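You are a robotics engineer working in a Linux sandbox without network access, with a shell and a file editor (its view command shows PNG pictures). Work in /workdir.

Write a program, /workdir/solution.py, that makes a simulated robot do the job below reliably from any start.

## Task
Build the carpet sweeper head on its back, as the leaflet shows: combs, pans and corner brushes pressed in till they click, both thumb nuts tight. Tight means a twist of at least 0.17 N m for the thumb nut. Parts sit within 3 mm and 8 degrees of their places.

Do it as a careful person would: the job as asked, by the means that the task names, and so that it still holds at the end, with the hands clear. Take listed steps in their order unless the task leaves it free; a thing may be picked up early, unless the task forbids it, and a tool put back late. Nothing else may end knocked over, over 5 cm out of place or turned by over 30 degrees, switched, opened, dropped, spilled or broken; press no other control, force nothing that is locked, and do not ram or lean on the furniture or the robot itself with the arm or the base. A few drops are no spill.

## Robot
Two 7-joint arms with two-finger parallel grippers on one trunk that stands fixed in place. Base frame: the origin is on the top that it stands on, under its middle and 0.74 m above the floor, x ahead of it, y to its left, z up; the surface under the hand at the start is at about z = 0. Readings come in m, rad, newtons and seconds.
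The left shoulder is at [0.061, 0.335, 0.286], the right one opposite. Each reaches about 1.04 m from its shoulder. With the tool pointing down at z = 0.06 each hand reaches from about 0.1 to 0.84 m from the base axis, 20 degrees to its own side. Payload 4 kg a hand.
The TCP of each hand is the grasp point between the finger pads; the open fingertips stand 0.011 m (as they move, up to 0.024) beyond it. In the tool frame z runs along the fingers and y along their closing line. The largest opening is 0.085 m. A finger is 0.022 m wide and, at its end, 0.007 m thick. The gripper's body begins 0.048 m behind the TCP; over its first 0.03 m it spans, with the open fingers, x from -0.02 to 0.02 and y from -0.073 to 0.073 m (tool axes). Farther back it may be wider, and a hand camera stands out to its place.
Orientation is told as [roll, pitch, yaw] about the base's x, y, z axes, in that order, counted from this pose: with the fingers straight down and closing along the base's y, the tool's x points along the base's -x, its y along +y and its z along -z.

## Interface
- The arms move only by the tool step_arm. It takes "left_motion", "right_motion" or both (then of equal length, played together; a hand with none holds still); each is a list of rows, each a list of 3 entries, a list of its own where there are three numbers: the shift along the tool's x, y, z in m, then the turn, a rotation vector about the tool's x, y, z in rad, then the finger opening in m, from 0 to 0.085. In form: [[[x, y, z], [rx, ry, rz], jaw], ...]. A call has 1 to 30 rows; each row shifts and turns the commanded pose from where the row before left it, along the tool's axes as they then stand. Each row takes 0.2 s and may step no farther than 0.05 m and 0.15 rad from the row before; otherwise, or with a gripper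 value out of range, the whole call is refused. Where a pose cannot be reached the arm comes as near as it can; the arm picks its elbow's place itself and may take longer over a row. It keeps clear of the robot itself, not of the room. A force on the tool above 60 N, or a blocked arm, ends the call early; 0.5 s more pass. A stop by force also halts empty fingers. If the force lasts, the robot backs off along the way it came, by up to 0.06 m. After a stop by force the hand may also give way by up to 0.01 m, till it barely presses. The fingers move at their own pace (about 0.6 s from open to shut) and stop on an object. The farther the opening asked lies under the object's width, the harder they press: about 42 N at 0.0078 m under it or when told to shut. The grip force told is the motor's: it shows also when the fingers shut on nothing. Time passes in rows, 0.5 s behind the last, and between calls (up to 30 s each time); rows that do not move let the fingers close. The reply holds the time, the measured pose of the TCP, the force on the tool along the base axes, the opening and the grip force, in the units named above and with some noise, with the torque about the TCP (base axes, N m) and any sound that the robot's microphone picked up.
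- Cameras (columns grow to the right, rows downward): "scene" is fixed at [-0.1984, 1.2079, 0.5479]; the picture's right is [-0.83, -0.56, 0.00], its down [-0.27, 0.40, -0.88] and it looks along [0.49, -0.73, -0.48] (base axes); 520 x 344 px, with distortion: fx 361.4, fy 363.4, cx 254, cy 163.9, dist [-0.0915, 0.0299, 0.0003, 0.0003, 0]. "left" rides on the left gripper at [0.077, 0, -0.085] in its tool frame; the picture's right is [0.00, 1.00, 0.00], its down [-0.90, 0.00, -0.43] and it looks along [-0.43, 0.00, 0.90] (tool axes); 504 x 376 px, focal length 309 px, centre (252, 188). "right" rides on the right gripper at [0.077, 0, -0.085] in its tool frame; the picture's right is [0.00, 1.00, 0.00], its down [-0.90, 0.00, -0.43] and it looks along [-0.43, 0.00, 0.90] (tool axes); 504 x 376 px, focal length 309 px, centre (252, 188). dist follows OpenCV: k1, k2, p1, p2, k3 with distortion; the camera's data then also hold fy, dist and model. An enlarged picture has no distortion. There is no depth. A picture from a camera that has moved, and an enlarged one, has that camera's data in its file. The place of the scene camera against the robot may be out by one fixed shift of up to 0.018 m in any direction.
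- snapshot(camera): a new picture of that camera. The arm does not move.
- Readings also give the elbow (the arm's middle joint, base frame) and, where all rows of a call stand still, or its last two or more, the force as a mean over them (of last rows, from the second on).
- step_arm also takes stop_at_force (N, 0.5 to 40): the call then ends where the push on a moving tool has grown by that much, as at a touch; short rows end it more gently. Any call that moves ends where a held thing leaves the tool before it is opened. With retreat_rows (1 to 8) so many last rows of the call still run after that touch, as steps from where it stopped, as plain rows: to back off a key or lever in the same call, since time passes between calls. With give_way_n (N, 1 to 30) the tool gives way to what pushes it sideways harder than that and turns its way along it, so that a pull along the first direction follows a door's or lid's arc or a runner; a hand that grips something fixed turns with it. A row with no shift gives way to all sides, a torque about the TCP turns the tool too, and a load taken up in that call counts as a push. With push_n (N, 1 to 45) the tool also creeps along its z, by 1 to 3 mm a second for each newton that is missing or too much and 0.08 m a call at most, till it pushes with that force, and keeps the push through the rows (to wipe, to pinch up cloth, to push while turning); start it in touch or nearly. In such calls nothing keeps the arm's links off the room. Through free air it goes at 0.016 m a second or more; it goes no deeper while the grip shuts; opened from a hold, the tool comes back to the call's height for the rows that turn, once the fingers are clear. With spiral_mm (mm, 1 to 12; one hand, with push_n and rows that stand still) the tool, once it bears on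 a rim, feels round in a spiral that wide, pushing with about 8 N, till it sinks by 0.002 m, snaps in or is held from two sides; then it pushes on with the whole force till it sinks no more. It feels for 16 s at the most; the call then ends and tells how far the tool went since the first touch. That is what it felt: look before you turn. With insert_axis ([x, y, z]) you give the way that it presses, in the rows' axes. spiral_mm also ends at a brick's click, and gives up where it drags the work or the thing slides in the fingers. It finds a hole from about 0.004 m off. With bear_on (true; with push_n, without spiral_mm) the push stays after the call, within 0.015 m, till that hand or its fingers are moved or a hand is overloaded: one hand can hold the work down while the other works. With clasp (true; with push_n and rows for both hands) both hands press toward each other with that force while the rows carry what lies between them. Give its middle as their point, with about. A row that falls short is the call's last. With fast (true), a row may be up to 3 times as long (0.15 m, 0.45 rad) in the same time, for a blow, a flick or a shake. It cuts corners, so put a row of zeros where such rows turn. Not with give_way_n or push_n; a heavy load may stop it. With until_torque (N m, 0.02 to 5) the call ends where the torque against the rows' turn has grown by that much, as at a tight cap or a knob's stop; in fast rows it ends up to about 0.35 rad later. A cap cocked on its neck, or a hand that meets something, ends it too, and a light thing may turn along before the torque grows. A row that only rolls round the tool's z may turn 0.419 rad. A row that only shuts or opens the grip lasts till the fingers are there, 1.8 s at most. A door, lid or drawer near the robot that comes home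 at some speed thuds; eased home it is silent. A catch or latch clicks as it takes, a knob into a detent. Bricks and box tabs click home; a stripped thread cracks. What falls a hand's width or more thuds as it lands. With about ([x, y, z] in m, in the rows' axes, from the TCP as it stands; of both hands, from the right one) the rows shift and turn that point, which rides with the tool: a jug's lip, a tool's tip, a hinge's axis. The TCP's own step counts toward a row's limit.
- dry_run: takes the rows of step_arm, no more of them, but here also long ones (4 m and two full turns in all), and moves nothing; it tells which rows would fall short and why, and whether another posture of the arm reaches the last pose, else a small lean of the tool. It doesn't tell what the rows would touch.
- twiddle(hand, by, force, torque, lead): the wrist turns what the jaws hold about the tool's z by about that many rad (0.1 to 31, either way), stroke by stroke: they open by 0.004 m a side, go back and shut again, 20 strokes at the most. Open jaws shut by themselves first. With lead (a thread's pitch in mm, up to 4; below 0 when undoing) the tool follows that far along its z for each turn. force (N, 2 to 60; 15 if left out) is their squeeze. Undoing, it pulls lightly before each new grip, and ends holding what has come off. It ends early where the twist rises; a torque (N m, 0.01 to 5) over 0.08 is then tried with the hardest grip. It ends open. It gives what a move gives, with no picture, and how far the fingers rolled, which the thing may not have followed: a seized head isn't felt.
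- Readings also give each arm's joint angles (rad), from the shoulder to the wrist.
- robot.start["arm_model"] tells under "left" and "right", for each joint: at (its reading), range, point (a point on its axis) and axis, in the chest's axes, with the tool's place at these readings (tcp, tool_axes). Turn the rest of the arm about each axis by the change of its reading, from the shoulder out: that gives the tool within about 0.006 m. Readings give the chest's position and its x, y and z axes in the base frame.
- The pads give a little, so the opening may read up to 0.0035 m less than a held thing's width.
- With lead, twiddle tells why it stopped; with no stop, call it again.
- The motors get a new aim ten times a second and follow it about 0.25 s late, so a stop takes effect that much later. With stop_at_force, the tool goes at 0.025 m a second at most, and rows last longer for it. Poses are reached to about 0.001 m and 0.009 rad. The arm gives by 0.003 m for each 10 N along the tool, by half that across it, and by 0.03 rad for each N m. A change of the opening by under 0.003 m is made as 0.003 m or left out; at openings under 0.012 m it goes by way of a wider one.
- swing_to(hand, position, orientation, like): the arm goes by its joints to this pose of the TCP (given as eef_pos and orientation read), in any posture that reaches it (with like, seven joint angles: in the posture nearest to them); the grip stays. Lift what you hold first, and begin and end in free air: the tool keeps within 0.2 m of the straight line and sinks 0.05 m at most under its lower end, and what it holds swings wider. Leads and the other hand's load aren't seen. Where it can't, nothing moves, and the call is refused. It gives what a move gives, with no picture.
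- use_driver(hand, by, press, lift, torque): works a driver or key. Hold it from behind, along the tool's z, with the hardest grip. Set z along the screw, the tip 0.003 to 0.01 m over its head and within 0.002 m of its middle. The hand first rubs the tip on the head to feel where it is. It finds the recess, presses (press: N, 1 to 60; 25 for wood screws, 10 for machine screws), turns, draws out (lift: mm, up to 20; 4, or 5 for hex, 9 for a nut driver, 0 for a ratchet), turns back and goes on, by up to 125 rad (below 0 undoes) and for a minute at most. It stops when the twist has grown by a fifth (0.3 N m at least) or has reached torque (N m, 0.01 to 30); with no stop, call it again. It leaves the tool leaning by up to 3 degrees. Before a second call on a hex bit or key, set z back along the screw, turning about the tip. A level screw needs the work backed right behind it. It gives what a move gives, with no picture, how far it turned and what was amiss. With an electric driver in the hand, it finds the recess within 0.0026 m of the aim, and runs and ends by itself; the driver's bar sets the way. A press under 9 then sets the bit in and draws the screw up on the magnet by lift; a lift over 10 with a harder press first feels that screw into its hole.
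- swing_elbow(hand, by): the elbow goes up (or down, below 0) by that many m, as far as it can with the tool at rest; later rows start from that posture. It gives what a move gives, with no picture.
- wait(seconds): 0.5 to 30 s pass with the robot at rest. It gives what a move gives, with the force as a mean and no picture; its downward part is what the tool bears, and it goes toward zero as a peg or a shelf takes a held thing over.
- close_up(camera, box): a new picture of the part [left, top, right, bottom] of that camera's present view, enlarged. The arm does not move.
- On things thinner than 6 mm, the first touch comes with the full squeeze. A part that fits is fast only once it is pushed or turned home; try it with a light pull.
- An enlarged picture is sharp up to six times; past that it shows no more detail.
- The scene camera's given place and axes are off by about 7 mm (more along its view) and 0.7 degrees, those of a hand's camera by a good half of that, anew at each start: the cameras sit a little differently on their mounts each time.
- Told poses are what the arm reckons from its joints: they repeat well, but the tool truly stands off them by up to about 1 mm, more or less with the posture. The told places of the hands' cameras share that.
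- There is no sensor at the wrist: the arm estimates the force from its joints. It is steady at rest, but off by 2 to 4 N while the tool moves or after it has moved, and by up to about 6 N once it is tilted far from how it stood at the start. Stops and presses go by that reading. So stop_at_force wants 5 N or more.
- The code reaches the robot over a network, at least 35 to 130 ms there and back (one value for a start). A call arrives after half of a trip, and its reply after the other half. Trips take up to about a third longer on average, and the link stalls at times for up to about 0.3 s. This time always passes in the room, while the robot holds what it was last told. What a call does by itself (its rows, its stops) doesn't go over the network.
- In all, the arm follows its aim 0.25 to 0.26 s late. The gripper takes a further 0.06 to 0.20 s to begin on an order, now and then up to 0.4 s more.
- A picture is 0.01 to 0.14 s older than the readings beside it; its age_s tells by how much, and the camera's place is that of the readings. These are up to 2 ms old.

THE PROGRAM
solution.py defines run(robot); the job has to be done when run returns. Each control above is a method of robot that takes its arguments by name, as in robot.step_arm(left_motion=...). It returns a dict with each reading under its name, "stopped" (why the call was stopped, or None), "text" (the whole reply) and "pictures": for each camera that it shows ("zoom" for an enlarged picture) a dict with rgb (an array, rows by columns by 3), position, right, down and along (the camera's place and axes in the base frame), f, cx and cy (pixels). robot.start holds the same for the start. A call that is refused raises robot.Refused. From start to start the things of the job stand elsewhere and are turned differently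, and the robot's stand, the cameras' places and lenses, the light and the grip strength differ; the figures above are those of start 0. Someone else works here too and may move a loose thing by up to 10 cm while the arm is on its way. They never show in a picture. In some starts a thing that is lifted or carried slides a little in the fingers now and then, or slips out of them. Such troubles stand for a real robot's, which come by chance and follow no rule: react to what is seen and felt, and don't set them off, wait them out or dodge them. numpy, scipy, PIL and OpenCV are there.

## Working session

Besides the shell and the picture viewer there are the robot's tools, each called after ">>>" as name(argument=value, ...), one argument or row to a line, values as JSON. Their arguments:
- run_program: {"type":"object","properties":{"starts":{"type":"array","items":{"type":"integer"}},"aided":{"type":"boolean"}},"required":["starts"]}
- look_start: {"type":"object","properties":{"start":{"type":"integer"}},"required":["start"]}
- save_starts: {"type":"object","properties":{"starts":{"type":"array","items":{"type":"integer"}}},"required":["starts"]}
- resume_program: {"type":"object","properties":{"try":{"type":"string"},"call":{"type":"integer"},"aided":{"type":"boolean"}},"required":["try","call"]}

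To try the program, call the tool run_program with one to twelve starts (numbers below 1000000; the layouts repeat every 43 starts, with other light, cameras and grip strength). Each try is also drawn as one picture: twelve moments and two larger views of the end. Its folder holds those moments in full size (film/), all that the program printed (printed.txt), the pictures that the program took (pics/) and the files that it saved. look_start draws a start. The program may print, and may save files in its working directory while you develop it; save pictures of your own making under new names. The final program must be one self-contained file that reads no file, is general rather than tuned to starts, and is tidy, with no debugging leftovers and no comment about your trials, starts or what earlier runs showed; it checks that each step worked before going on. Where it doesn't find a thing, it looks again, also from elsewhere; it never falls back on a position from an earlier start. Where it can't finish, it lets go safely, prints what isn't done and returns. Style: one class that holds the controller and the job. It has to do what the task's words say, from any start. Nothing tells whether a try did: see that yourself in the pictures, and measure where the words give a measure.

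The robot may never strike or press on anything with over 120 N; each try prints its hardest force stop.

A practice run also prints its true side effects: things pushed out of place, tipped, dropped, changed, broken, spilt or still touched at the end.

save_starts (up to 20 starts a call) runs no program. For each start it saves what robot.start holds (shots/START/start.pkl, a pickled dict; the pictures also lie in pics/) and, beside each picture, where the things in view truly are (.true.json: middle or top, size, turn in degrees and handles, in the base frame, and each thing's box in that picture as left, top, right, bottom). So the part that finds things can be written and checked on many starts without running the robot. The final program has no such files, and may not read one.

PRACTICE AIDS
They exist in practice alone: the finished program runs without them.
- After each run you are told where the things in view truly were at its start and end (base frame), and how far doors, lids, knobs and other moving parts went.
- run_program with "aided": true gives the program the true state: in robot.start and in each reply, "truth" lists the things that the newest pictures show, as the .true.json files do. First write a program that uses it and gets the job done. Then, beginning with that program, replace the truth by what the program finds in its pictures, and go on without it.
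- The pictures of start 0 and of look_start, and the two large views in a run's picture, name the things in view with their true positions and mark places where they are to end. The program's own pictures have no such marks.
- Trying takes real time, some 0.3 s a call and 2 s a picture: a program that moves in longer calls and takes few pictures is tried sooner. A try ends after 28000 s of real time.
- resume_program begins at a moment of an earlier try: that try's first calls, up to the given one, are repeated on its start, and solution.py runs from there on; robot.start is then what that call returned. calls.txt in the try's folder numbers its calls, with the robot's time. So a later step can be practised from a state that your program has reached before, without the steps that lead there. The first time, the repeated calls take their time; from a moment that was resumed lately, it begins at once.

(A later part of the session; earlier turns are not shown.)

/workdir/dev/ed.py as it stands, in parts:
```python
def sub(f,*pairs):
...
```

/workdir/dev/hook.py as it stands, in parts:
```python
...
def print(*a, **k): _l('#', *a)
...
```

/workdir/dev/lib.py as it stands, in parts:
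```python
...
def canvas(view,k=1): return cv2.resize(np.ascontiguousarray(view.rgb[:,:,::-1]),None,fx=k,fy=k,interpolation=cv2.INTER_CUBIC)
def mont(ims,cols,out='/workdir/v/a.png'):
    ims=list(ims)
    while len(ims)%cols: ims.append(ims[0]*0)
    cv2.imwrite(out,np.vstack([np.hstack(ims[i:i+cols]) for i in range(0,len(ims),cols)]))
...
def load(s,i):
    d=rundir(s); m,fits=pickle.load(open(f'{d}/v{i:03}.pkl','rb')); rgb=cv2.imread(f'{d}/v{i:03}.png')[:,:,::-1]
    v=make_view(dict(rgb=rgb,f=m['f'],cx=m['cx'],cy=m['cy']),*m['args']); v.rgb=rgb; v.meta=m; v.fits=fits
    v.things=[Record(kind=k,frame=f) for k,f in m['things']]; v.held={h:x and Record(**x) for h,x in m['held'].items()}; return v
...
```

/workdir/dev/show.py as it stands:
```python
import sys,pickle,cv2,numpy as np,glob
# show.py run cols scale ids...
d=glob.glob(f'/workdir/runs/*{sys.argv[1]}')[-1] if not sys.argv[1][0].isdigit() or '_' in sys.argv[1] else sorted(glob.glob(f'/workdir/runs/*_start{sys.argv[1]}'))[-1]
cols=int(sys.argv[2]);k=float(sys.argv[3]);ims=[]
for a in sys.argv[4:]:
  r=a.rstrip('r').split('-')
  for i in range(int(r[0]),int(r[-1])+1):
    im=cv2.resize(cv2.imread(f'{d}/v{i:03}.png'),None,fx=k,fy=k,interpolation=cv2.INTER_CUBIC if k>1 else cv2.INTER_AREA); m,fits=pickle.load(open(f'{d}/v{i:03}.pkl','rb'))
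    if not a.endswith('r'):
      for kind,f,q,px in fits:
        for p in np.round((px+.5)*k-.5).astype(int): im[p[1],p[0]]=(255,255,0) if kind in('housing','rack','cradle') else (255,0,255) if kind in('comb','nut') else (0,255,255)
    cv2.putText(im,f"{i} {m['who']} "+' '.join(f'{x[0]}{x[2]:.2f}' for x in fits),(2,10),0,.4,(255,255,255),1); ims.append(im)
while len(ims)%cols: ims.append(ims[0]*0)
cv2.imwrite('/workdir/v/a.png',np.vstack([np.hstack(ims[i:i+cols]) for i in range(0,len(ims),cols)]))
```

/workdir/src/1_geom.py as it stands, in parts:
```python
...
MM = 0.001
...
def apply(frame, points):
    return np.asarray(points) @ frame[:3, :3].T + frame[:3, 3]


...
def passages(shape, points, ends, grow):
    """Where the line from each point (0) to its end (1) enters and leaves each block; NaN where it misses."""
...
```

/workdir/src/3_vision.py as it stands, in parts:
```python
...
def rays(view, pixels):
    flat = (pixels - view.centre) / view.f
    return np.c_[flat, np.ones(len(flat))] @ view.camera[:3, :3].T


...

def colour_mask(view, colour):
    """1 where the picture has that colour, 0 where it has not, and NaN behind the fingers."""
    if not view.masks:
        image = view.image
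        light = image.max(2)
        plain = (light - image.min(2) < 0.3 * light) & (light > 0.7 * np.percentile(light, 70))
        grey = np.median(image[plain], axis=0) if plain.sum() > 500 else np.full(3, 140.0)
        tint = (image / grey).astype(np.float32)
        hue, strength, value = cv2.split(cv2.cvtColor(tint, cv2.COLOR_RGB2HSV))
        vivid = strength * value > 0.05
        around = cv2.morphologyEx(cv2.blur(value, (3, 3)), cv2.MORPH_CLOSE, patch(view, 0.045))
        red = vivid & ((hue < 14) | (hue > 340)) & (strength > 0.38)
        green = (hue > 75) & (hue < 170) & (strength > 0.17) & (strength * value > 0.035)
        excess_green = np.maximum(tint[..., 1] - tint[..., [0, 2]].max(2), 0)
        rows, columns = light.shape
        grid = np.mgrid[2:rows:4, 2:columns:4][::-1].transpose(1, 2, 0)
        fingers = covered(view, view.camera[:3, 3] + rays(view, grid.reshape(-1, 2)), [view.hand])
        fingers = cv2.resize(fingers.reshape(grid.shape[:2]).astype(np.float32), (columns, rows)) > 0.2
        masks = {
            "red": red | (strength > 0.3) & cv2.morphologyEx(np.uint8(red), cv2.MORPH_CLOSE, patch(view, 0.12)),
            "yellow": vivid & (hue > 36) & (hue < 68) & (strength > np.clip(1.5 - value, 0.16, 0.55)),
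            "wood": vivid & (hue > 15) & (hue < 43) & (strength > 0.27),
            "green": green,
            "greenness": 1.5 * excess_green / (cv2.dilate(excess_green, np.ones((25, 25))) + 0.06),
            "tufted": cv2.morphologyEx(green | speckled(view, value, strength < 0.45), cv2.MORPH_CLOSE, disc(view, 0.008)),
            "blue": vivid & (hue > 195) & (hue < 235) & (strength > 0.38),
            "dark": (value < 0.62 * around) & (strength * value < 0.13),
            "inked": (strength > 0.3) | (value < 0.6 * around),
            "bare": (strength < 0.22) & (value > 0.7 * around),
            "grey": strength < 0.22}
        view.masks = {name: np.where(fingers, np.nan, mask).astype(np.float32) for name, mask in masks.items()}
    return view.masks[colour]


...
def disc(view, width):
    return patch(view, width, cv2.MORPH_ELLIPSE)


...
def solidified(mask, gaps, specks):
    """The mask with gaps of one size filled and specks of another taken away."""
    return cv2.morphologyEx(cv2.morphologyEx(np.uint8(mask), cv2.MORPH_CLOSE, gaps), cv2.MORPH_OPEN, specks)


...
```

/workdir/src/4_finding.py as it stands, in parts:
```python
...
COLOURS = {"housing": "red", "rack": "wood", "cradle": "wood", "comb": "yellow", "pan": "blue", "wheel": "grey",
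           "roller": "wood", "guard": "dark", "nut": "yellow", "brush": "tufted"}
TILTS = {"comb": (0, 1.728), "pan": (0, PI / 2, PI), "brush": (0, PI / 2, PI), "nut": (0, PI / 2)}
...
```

```bash
cd /workdir && cat dev/hook.py dev/build.py dev/lib.py dev/ed.py dev/x_data.py dev/t_plan.py dev/t_survey.py dev/resume.py dev/restore.py dev/tr.sh dev/brief.py
```

```text
# ================= dev hook
import sys as _sys, pickle as _pk, time as _tm, traceback as _tb, io as _io
_log = open('log.txt', 'w'); _out = _sys.stdout; _print = print; _N = [0, 0]; _B = [None]
np.set_printoptions(precision=2, suppress=True, linewidth=220)
def _l(*a): _print(*a, file=_log, flush=True)
def print(*a, **k): _l('#', *a)
def _who():
    f = _sys._getframe(2); n = []
    while f and f.f_code.co_name not in ('run', '_run'): n.append(f.f_code.co_name); f = f.f_back
    return '/'.join([x for x in n[::-1] if x not in ('call', 'move', 'go', 'ask', 'persist', 'fill_a_seat', 'fetch', 'deliver', 'look', 'look_from', 'fit_edges', 'measure', '<genexpr>')][-3:])
class _Robot:
    def __init__(s, r): s._r = r; s.start = r.start; s.Refused = r.Refused
    def __getattr__(s, name):
        def f(**k):
            t0 = _tm.time(); r = getattr(s._r, name)(**k); _N[0] += 1
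            if 'time' in r and 'left_eef_pos' in r:
                h = k.get('hand') or ('left' if 'left_motion' in k else 'right')
                extra = [x for x in r['text'].split('\n') if not x.startswith(('left', 'right', 'chest', 'time', 'truth')) and x]
                known = ('eef_pos', 'orientation', 'ft_force', 'mean force', 'torque', 'opening', 'grip_force', 'joint angles', 'elbow', "z of")
                extra += [x for x in r['text'].split('\n') if x.startswith(('left', 'right')) and not x.split(':')[0].endswith(known)]
                _l(f"c{_N[0]} t{r['time']:.0f} {h[0]} {_who()} n{len(k.get(h + '_motion', []))}", np.round(np.array(r[h + '_eef_pos']) * 1e3, 1), 'F', r.get(h + '_mean force', r[h + '_ft_force']),
                   f"o{r[h + '_opening'] * 1e3:.1f} g{r[h + '_grip_force']:.0f}", ' | '.join(extra)[:330])
            elif name == 'dry_run' and 'fall short' in r['text']: _l(f'c{_N[0]} dry', _who(), r['text'][:260])
            s.truth = r.get('truth')
            return r
        return f
def _state(b):
    S = [s for step in LEAFLET for s in step]; T = b.things + [x for x in b.held.values() if x]; ix = lambda L, x: None if x is None else [i for i, y in enumerate(L) if y is x][0]
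    if b.housing is None or not any(t is b.housing for t in T): return None
    return dict(T=[dict(vars(t), base=ix(T, t.base), seat=ix(S, t.seat), goal=ix(S, getattr(t, 'goal', None))) for t in T], n=len(b.things), held={h: ix(T, x) for h, x in b.held.items()},
                jaw=dict(b.jaw), mount=dict(b.mount), home=b.home, housing=ix(T, b.housing))
_lower = SweeperBuilder.lower
def _lw(b, hand, seated, sweep):
    r = _lower(b, hand, seated, sweep); print('   lower', b.held[hand].kind, r, np.round((b.tool(hand) - seated)[:3, 3] * 1e3, 1)); return r
SweeperBuilder.lower = _lw
_mv = make_view
def make_view(picture, *a):
    v = _mv(picture, *a); v.rgb = picture['rgb']; _N[1] += 1; v.id = _N[1]; v.fits = []; b = _B[0]; _flush()
    v.meta = dict(who=_who(), call=_N[0], args=a, f=picture['f'], cx=picture['cx'], cy=picture['cy'], truth=getattr(b.robot, 'truth', None),
                  things=[(t.kind, t.frame.copy()) for t in b.things], held={h: x and dict(kind=x.kind, tool_part=x.tool_part, width=x.width) for h, x in b.held.items()},
                  state=_state(b))
    _B[1:] = [v]; _l(f'c{_N[0]} view {v.id}', v.meta['who']); return v
def _flush():
    for v in _B[1:]:
        cv2.imwrite(f'v{v.id:03}.png', v.rgb[:, :, ::-1]); _pk.dump((v.meta, v.fits), open(f'v{v.id:03}.pkl', 'wb'))
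_al = align
def align(shape, frame, view, spread, about=None, blockers=None, mask=None):
    f, q = _al(shape, frame, view, spread, about, blockers, mask); w = _who()
    if 'fit_blob' not in w and 'sightings' not in w:
        kind = ([k for k, s in SHAPES.items() if s is shape] + ['?'])[0]; A = pose(frame[:3, 3]) if about is None else about; d = inv(A) @ f @ inv(frame) @ A
        _l(f"   fit {kind}{'' if mask is None or kind == 'brush' else ' mask'} q{q:.2f}", np.round(d[:3, 3] * 1e3, 1), np.round(np.degrees(turn_of(d)), 1))
        if (mask is None or kind == 'brush') and kind != '?': view.fits.append((kind, f, q, edge_model(shape, f, view, f, [view.hand] if blockers is None else blockers, False)[0].astype(np.float32)))
    return f, q
def run(robot):
    b = _B[0] = SweeperBuilder(_Robot(robot)); t0 = _tm.time()
    try:
        if '_dev' in globals(): _dev(b)
        else: b.run()
    except Exception: _l(_tb.format_exc()); _print(_tb.format_exc()[-400:])
    _flush(); _l('END', round(_tm.time() - t0), 'cpu', round(_tm.process_time()))
    _print(''.join([x for x in open('log.txt') if x.startswith('#') and not x.startswith('#   ')][-6:])[-420:], 'real', round(_tm.time() - t0))
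import glob,sys
s=''.join(open(f).read().rstrip('\n')+'\n\n\n' for f in sorted(glob.glob('/workdir/src/[0-9]*.py'))).rstrip('\n')+'\n'
if 'final' not in sys.argv:
    s+=open('/workdir/dev/hook.py').read()
    for f in sys.argv[1:]: s+='\n'+open(f).read()
compile(s,'solution.py','exec'); open('/workdir/solution.py','w').write(s); print(len(s.splitlines()),'lines')
import glob,pickle,time,sys,os
for _f in sorted(glob.glob('/workdir/src/[0-9]*.py')): exec(compile(open(_f).read(),_f,'exec')) if _f[13]<'6' else None
np.set_printoptions(precision=2,suppress=True,linewidth=200)
def oldview(f,mount=NOMINAL_MOUNT):
    p,tr=pickle.load(open(f,'rb')); T=np.eye(4); T[:3,3],T[:3,:3]=p['tool']
    v=make_view(p,T,mount,0.085); v.truth=tr; v.rgb=p['rgb']; return v
def draw(im,view,shape,T,col=(0,255,255),k=1,blockers=None):
    px=edge_model(shape,T,view,T,[view.hand] if blockers is None else blockers,False)[0]
    for q in np.round((px+.5)*k-.5).astype(int): im[q[1],q[0]]=col
def canvas(view,k=1): return cv2.resize(np.ascontiguousarray(view.rgb[:,:,::-1]),None,fx=k,fy=k,interpolation=cv2.INTER_CUBIC)
def mont(ims,cols,out='/workdir/v/a.png'):
    ims=list(ims)
    while len(ims)%cols: ims.append(ims[0]*0)
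    cv2.imwrite(out,np.vstack([np.hstack(ims[i:i+cols]) for i in range(0,len(ims),cols)]))
def calview(s,h,i):
    v=oldview(f'/workdir/runs/007_start{s}/s_{h}{i}.pkl'); T0=v.tool; v.camera=NOMINAL_MOUNT
    T,q=align(OPEN_PADS,np.eye(4),v,[.004]*3+[.007]*3,about=NOMINAL_MOUNT,blockers=[]); v.camera=T0@inv(T)@NOMINAL_MOUNT; return v
def rundir(s): return sorted(glob.glob(f'/workdir/runs/*_start{s}'))[-1] if '_' not in str(s) else f'/workdir/runs/{s}'
def load(s,i):
    d=rundir(s); m,fits=pickle.load(open(f'{d}/v{i:03}.pkl','rb')); rgb=cv2.imread(f'{d}/v{i:03}.png')[:,:,::-1]
    v=make_view(dict(rgb=rgb,f=m['f'],cx=m['cx'],cy=m['cy']),*m['args']); v.rgb=rgb; v.meta=m; v.fits=fits
    v.things=[Record(kind=k,frame=f) for k,f in m['things']]; v.held={h:x and Record(**x) for h,x in m['held'].items()}; return v
def state(s,i):
    """things, held, housing, overview, views of a run at view i"""
    v=load(s,i); st=v.meta['state']; S=[x for step in LEAFLET for x in step]; T=[Record(**t) for t in st['T']]; g=lambda L,i: None if i is None else L[i]
    for t in T: t.base,t.seat,t.goal=g(T,t.base),g(S,t.seat),g(S,t.goal)
    ov=[load(s,k) for k in range(1,9)]
    for k,o in enumerate(ov): o.camera=o.tool@st['mount']['left' if k<4 else 'right']
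    return Record(view=v,things=T[:st['n']],held={h:g(T,i) for h,i in st['held'].items()},housing=T[st['housing']],home=st['home'],overview=ov,mount=st['mount'])
def sub(f,*pairs):
    import glob
    f=glob.glob(f'/workdir/src/{f}_*.py')[0] if isinstance(f,int) else f
    s=open(f).read()
    for a,b in zip(pairs[::2],pairs[1::2]):
        if isinstance(a,tuple):
            i=s.index(a[0]); j=s.index(a[1],i) if a[1] else len(s); s=s[:i]+b+s[j:]
        else:
            assert a in s,a; s=s.replace(a,b)
    open(f,'w').write(s)
# dev: after a slip, take extra views centred on the true place of the part
_NAME={'comb':'brush comb','pan':'dust pan','guard':'wheel guard','nut':'thumb nut','brush':'corner brush','wheel':'sweeper wheel','roller':'brush roller','housing':'sweeper housing'}
_lose=SweeperBuilder.lose
def _ls(b,thing,how="is not in its place"):
    thing.slipped='slipped' in how; _lose(b,thing,how)
SweeperBuilder.lose=_ls
def _true(b,thing):
    known=[apply(t.frame,(BULKS[t.kind].low+BULKS[t.kind].high)/2) for t in b.placed() if t.kind==thing.kind]
    c=[t for t in b.robot.truth or [] if t['name']==_NAME[thing.kind] and all(norm(np.array(t['centre'])-k)>.012 for k in known) and not any(t['centre']==o for o in _SEEN)]
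    return min(c,key=lambda t:norm(np.array(t['centre'])-thing.frame[:3,3]),default=None)
_SEEN=[]
def data_views(b,thing):
    p=thing.frame[:3,3]; hands=lambda p:sorted(HANDS,key=lambda hand:abs(norm(p[:2]-SHOULDER[hand][:2])-0.42))
    h=hands(p)[0]; t=None
    for tool in [eye_over(h,p,.43)]+[lookout(h,x) for x in BEARINGS]:
        try: b.look_from(h,tool)
        except Trouble: continue
        t=_true(b,thing)
        if t: break
    print('DROP',thing.kind,'from',np.round(thing.frame[:3,3]*1e3),t and {k:t[k] for k in('centre','yaw','tilt','size') if k in t},'view',_N[1])
    if not t: return None
    p=np.array(t['centre']); h=hands(p)[0]; r=p[:2]-SHOULDER[h][:2]; r/=norm(r); s=np.array([-r[1],r[0]])
    for d in (0*r,.11*s-.03*r,-.11*s-.03*r):
        for z in (.27,.33,.39):
            tool=eye_over(h,np.r_[p[:2]+d,0],z)
            if clearance(apply(tool,b.swept(h)),b.placed()).min()>.02:
                try: b.look_from(h,tool); break
                except Trouble: pass
    return t
_fa=SweeperBuilder.find_again
def _find(b,thing):
    if getattr(thing,'slipped',0): thing.slipped=0; data_views(b,thing)
    return _fa(b,thing)
SweeperBuilder.find_again=_find
exec(open('/workdir/dev/layouts.py').read())
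print({k:len(v) for k,v in GRIPS.items()})
for s in map(int,sys.argv[1:]):
    T=[new_thing(t.kind,t.frame) for t in layout(s)]; H=[t for t in T if t.kind=='housing']
    if not H: print(s,'no housing'); continue
    H=H[0]; home=H.frame; out=[]; t0=time.time()
    T.append(new_thing('leaflet',shift(*home[:2,3])@shift(x=.31))); T.append(new_thing('wall',shift(x=max(home[0,3]+.31,.597))))
    for step in LEAFLET:
        k=step[0].kind; parts=[t for t in T if t.kind==k]; o=k+':'
        r=find_room(H,home,step,[t for t in T if t is not H],[])
        if r:
            o+=f'[shift {(inv(home)@r.goal)[:2,3]*1e3} {turn_of(inv(home)@r.goal)[2]:.1f} {r.hand[0]} w{r.grip.width*1e3:.0f} c{r.cost:.1f}]'
            mv=r.goal@inv(H.frame)
            for t in T:
                if t is H or t.base is H: t.frame=mv@t.frame
        for seat in step:
            p=parts.pop() if parts else None
            T=[t for t in T if t is not p]; F=H.frame@seat.place
            b=p and best_grip(k,[p.frame,F],T,ways=SEATING[k])
            if b and b.cost<np.inf: o+=b.hand[0]+(f'{b.cost:.0f}' if b.cost>3 else '')
            else:
                a=p and best_grip(k,[p.frame],T); b=best_grip(k,[F],T,ways=SEATING[k])
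                n=lambda b: b.hand[0]+(f'{b.cost:.0f}' if b.cost>3 else '') if b.cost<np.inf else 'XXX'
                if p is None and b.cost<3: o+='-'
                else: o+='('+('?' if p is None else n(a))+('~' if p and p.frame[2,2]<.5 else '>')+n(b)+')'
            if k=='nut' and b.cost<np.inf: o+=f"/{screwing_arc(b.hand,F,b.grip,T)[1]:.1f} "
            T.append(new_thing(k,F,H))
        out.append(o)
    print(s,home[:2,3],' '.join(out),f'{time.time()-t0:.0f}s',flush=True)
exec(open('/workdir/dev/lib.py').read())
NAME={'housing':'sweeper housing','comb':'brush comb','pan':'dust pan','guard':'wheel guard','nut':'thumb nut','brush':'corner brush'}
kind=sys.argv[1]
for d in sorted(sum([glob.glob(f'/workdir/runs/{r}_*') for r in sys.argv[2:]],[])):
    run=os.path.basename(d)
    try: S=state(run,9)
    except Exception as e: continue
    T=np.array(list({tuple(t['centre']) for v in S.overview for t in v.meta['truth'] or [] if t['name']==NAME[kind]})).reshape(-1,3)
    F=sightings(kind,S.overview,TILTS[kind] if kind=='comb' else [0],[t for t in S.things if t.kind!=kind],S.home,.75)
    print(run,len(T),' '.join(f"{f.quality:.2f}/{norm(T[:,:2]-apply(f.frame,(BULKS[kind].low+BULKS[kind].high)/2)[:2],axis=1).min()*1e3 if len(T) else -1:.0f}" for f in F[:7]),flush=True)
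"""resume.py RUN VIEW [script.py] : build solution.py that restores the builder's state of that view and runs _exp(b) (or goes on with the job)."""
import sys,pickle,base64,subprocess,glob,cv2
sys.path.insert(0,'/workdir/dev'); from lib import rundir
d=rundir(sys.argv[1]); i=int(sys.argv[2]); L=lambda k:pickle.load(open(f'{d}/v{k:03}.pkl','rb'))[0]
m=L(i); st=m['state']; st['overview']=[]
for k in range(1,9):
    o=L(k); st['overview'].append((cv2.imencode('.jpg',cv2.imread(f'{d}/v{k:03}.png')[:,:,::-1],[1,90])[1].tobytes(),(o['args'][0],st['mount']['left' if k<5 else 'right'],o['args'][2]),o['f'],o['cx'],o['cy']))
open('/tmp/_res.py','w').write(f"import base64\n_S=_pk.loads(base64.b64decode({base64.b64encode(pickle.dumps(st))!r}))\n"+open('/workdir/dev/restore.py').read()+(open(sys.argv[3]).read() if len(sys.argv)>3 else ''))
subprocess.run(['python3','/workdir/dev/build.py','/tmp/_res.py']); print('try',d,'call',m['call'])
def _dev(b):
    S=[s for step in LEAFLET for s in step]; T=[Record(**t) for t in _S['T']]; g=lambda L,i: None if i is None else L[i]
    for t in T: t.base,t.seat,t.goal=g(T,t.base),g(S,t.seat),g(S,t.goal)
    b.things=T[:_S['n']]; b.held={h:g(T,i) for h,i in _S['held'].items()}; b.jaw=_S['jaw']; b.mount=_S['mount']; b.home=_S['home']; b.housing=T[_S['housing']]
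    for png,a,f,cx,cy in _S['overview']:
        b.overview.append(_mv(dict(rgb=cv2.imdecode(np.frombuffer(png,'u1'),1),f=f,cx=cx,cy=cy),*a))
    b.call('wait',seconds=0.5)
    if '_exp' in globals(): _exp(b)
    else: b.survey=lambda:None; b.run()
#!/bin/bash
# tr.sh RUNNO [maxlines] : troubles of each start, repeats folded
for d in runs/$1_start*; do echo "== ${d#runs/}"; awk '/^c[0-9]/{c=$1} /view [0-9]/{v=$3} /^# (Trouble|DROP|Not done|INJ)|Traceback/{s=$0; sub(/^# (Trouble: )?/,"",s); if(s==last){n++}else{if(n)print "     x" n+1; n=0; print c,"v" v,s}; last=s} END{if(n)print "     x" n+1}' $d/log.txt | head -${2:-12} | cut -c1-170; done
import sys,re,glob
d=sorted(glob.glob(f'/workdir/runs/*_start{sys.argv[1]}'))[-1] if '_' not in sys.argv[1] else '/workdir/runs/'+sys.argv[1]
a=int(sys.argv[2]) if len(sys.argv)>2 else 0; b=int(sys.argv[3]) if len(sys.argv)>3 else 10**6; c=0
for l in open(d+'/log.txt'):
    m=re.match(r'c(\d+)',l); c=int(m[1]) if m else c
    if not a<=c<=b: continue
    l=l.rstrip().replace("the force on the tool changed by as much as was asked; the commanded pose now lies on the row's line, as far along as the tool got","TOUCH").replace('stopped in row','row').replace(' (left hand)','').replace(' (right hand)','').replace('; the commanded pose is now the measured one','')
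    l=re.sub(r' +',' ',l)
    if len(sys.argv)>4 and not re.search(sys.argv[4],l): continue
    print(l[:400] if m or l[:1]=='#' else f'  {l[:200]}')
```

```bash
cd /workdir && cat dev/t_mask.py dev/multi.py; grep -h "DROP" runs/016_*/log.txt | cut -c1-220; grep -c . runs/016_*/log.txt | head -20; python3 dev/multi.py 3 1 016_start0:51r 016_start0:52r 016_start0:53r 016_start0:54r 016_start6:98r 016_start6:99r
```

```text
exec(open('/workdir/dev/lib.py').read())
COL={'red':(0,0,255),'yellow':(0,255,255),'wood':(0,128,255),'green':(0,255,0),'blue':(255,0,0),'dark':(255,0,255)}
def maskim(v):
    im=(canvas(v)*0.6).astype(np.uint8)
    for c,col in COL.items(): im[colour_mask(v,c)==1]=col
    return im
if __name__=='__main__':
    ims=[]
    for s in sys.argv[1:]:
        for h,i in [('left',1),('left',2),('left',3),('right',1)]:
            ims.append(maskim(calview(s,h,i)))
    mont(ims,4)
import sys,subprocess,cv2,numpy as np
# multi.py cols scale run:id ...
ims=[]
for a in sys.argv[3:]:
    r,i=a.split(':'); subprocess.run(['python3','/workdir/dev/show.py',r,'1',sys.argv[2],i]); ims.append(cv2.imread('/workdir/v/a.png'))
c=int(sys.argv[1])
while len(ims)%c: ims.append(ims[0]*0)
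cv2.imwrite('/workdir/v/a.png',np.vstack([np.hstack(ims[i:i+c]) for i in range(0,len(ims),c)]))
# DROP comb from [367.  62.  30.] {'centre': [0.366, 0.061, 0.019], 'yaw': 27.0, 'tilt': 0, 'size': [0.17, 0.014, 0.038]} view 22
# DROP wheel from [309. 458. 113.] {'centre': [0.257, 0.43, 0.014], 'yaw': 115.0, 'tilt': 90, 'size': [0.027, 0.046, 0.046]} view 51
# DROP comb from [440.  40.  98.] {'centre': [0.431, 0.035, 0.005], 'yaw': -92.0, 'tilt': 99, 'size': [0.17, 0.014, 0.038]} view 12
# DROP brush from [  99. -104.   82.] None view 102
runs/016_start0/log.txt:883
runs/016_start1/log.txt:1326
runs/016_start10/log.txt:734
runs/016_start11/log.txt:1505
runs/016_start13/log.txt:1027
runs/016_start2/log.txt:1087
runs/016_start21/log.txt:1380
runs/016_start3/log.txt:824
runs/016_start38/log.txt:791
runs/016_start6/log.txt:1032
runs/016_start8/log.txt:234
runs/016_start9/log.txt:1003
```

View /workdir/v/a.png

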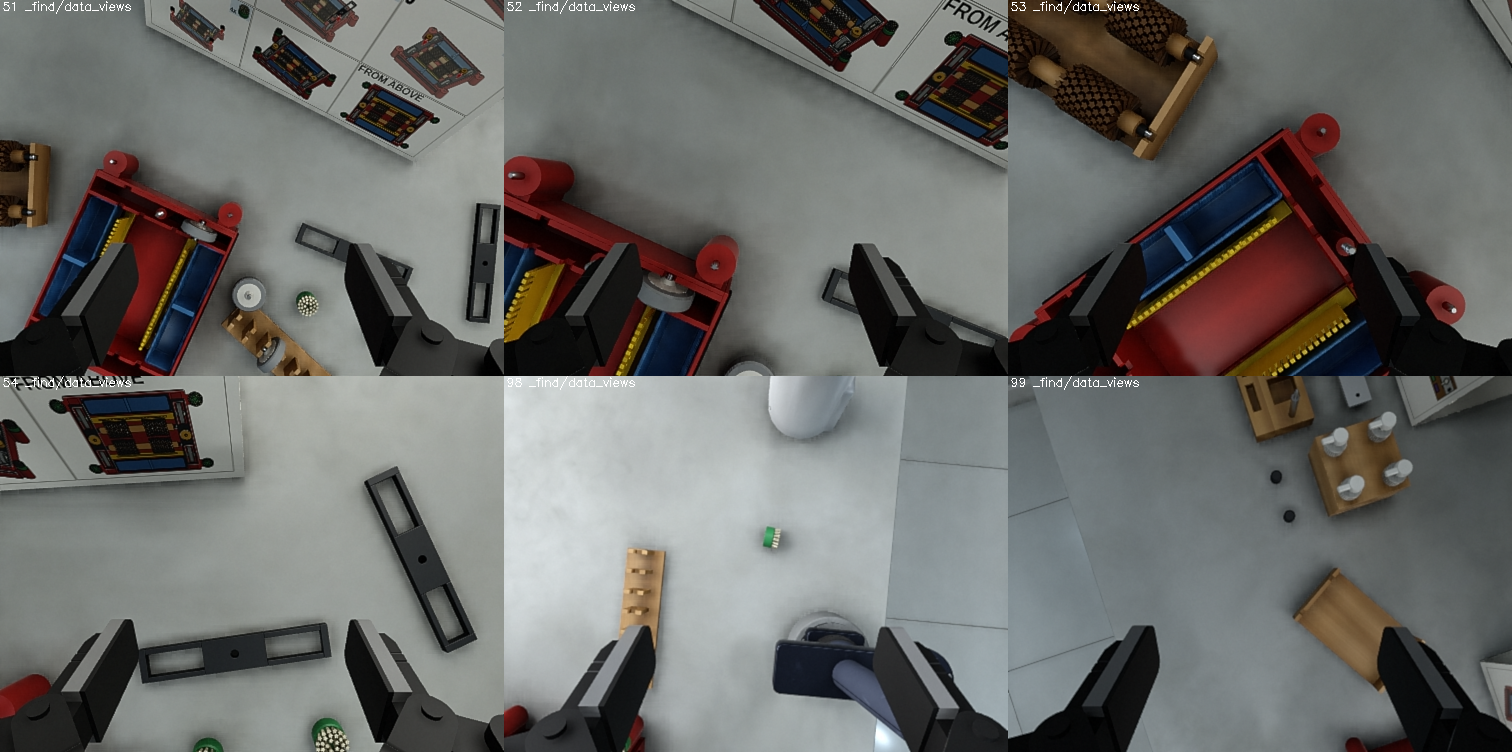

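```bash
cd /workdir && cat > /tmp/e1.py <<'EOF'
exec(open('/workdir/dev/ed.py').read())
sub(3,
('''        rows, columns = light.shape
''','''        masks = {
'''),
'''        high, low = (cv2.morphologyEx(value, way, disc(view, 0.007)) for way in (cv2.MORPH_CLOSE, cv2.MORPH_OPEN))
        sharp = np.abs(value - cv2.GaussianBlur(value, (0, 0), 1.6)) > 0.022 * (value + 0.15)
        fingers = np.isfinite(depth_map(view, [view.hand], 1.5 * MM))
''',
'''            "grey": strength < 0.22}
''',
'''            "bristly": solidified((high - low > 0.22 * (high + 0.02)) & (hue > 8) & (hue < 42) & (strength > 0.25),
                                  disc(view, 0.005), disc(view, 0.014)),
            "grey": (strength < 0.22) & (value > 0.25 * around) & solidified(sharp, disc(view, 0.014), disc(view, 0.008))}
''',
'''def colour_mask(view, colour):''',
'''def depth_map(view, solids, grow=0.0):
    """For each pixel, the depth of the nearest of the (shape, pose) pairs; infinite where there is none."""
    rows, columns = view.image.shape[:2]
    grid = np.mgrid[1:rows:3, 1:columns:3][::-1].transpose(1, 2, 0)
    eye, ways = view.camera[:3, 3], rays(view, grid.reshape(-1, 2))
    depth = np.full(len(ways), np.inf)
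    for shape, frame in solids:
        near = norm(np.cross(ways, frame[:3, 3] - eye), axis=1) < (shape.radius + grow) * norm(ways, axis=1)
        enter = passages(shape, apply(inv(frame), [eye]), apply(inv(frame), eye + ways[near]), grow)[0]
        depth[near] = np.minimum(depth[near], np.where(enter > 0, enter, np.inf).min(1))
    return depth.reshape(grid.shape[:2]).repeat(3, 0).repeat(3, 1)[:rows, :columns] if rows % 3 != 1 else np.pad(
        depth.reshape(grid.shape[:2]).repeat(3, 0).repeat(3, 1), ((0, 2), (0, 2)), "edge")[:rows, :columns]


def colour_mask(view, colour):''')
sub(3,('''    return depth.reshape(grid.shape[:2]).repeat(3, 0)''','''

def colour_mask'''),'''    return cv2.resize(depth.reshape(grid.shape[:2]).astype(np.float32), (columns, rows), interpolation=cv2.INTER_NEAREST)
''')
sub(4,'"roller": "wood"','"roller": "bristly"')
EOF
python3 /tmp/e1.py && cat > /tmp/m.py <<'EOF'
exec(open('/workdir/dev/lib.py').read())
ims=[]
for r,i in [('016_start0',51),('016_start0',52),('016_start1',2),('016_start6',3),('016_start21',2),('016_start11',3)]:
    v=load(r,i); im=canvas(v); t=time.time(); m=colour_mask(v,'grey')==1; print(time.time()-t)
    im[m]=(im[m]*.5+(0,127,127)).astype('u1'); ims.append(im)
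mont(ims,3)
EOF
python3 /tmp/m.py
```

```text
0.06835246086120605
0.06598567962646484
0.06072258949279785
0.06106281280517578
0.06136035919189453
0.06200861930847168
```

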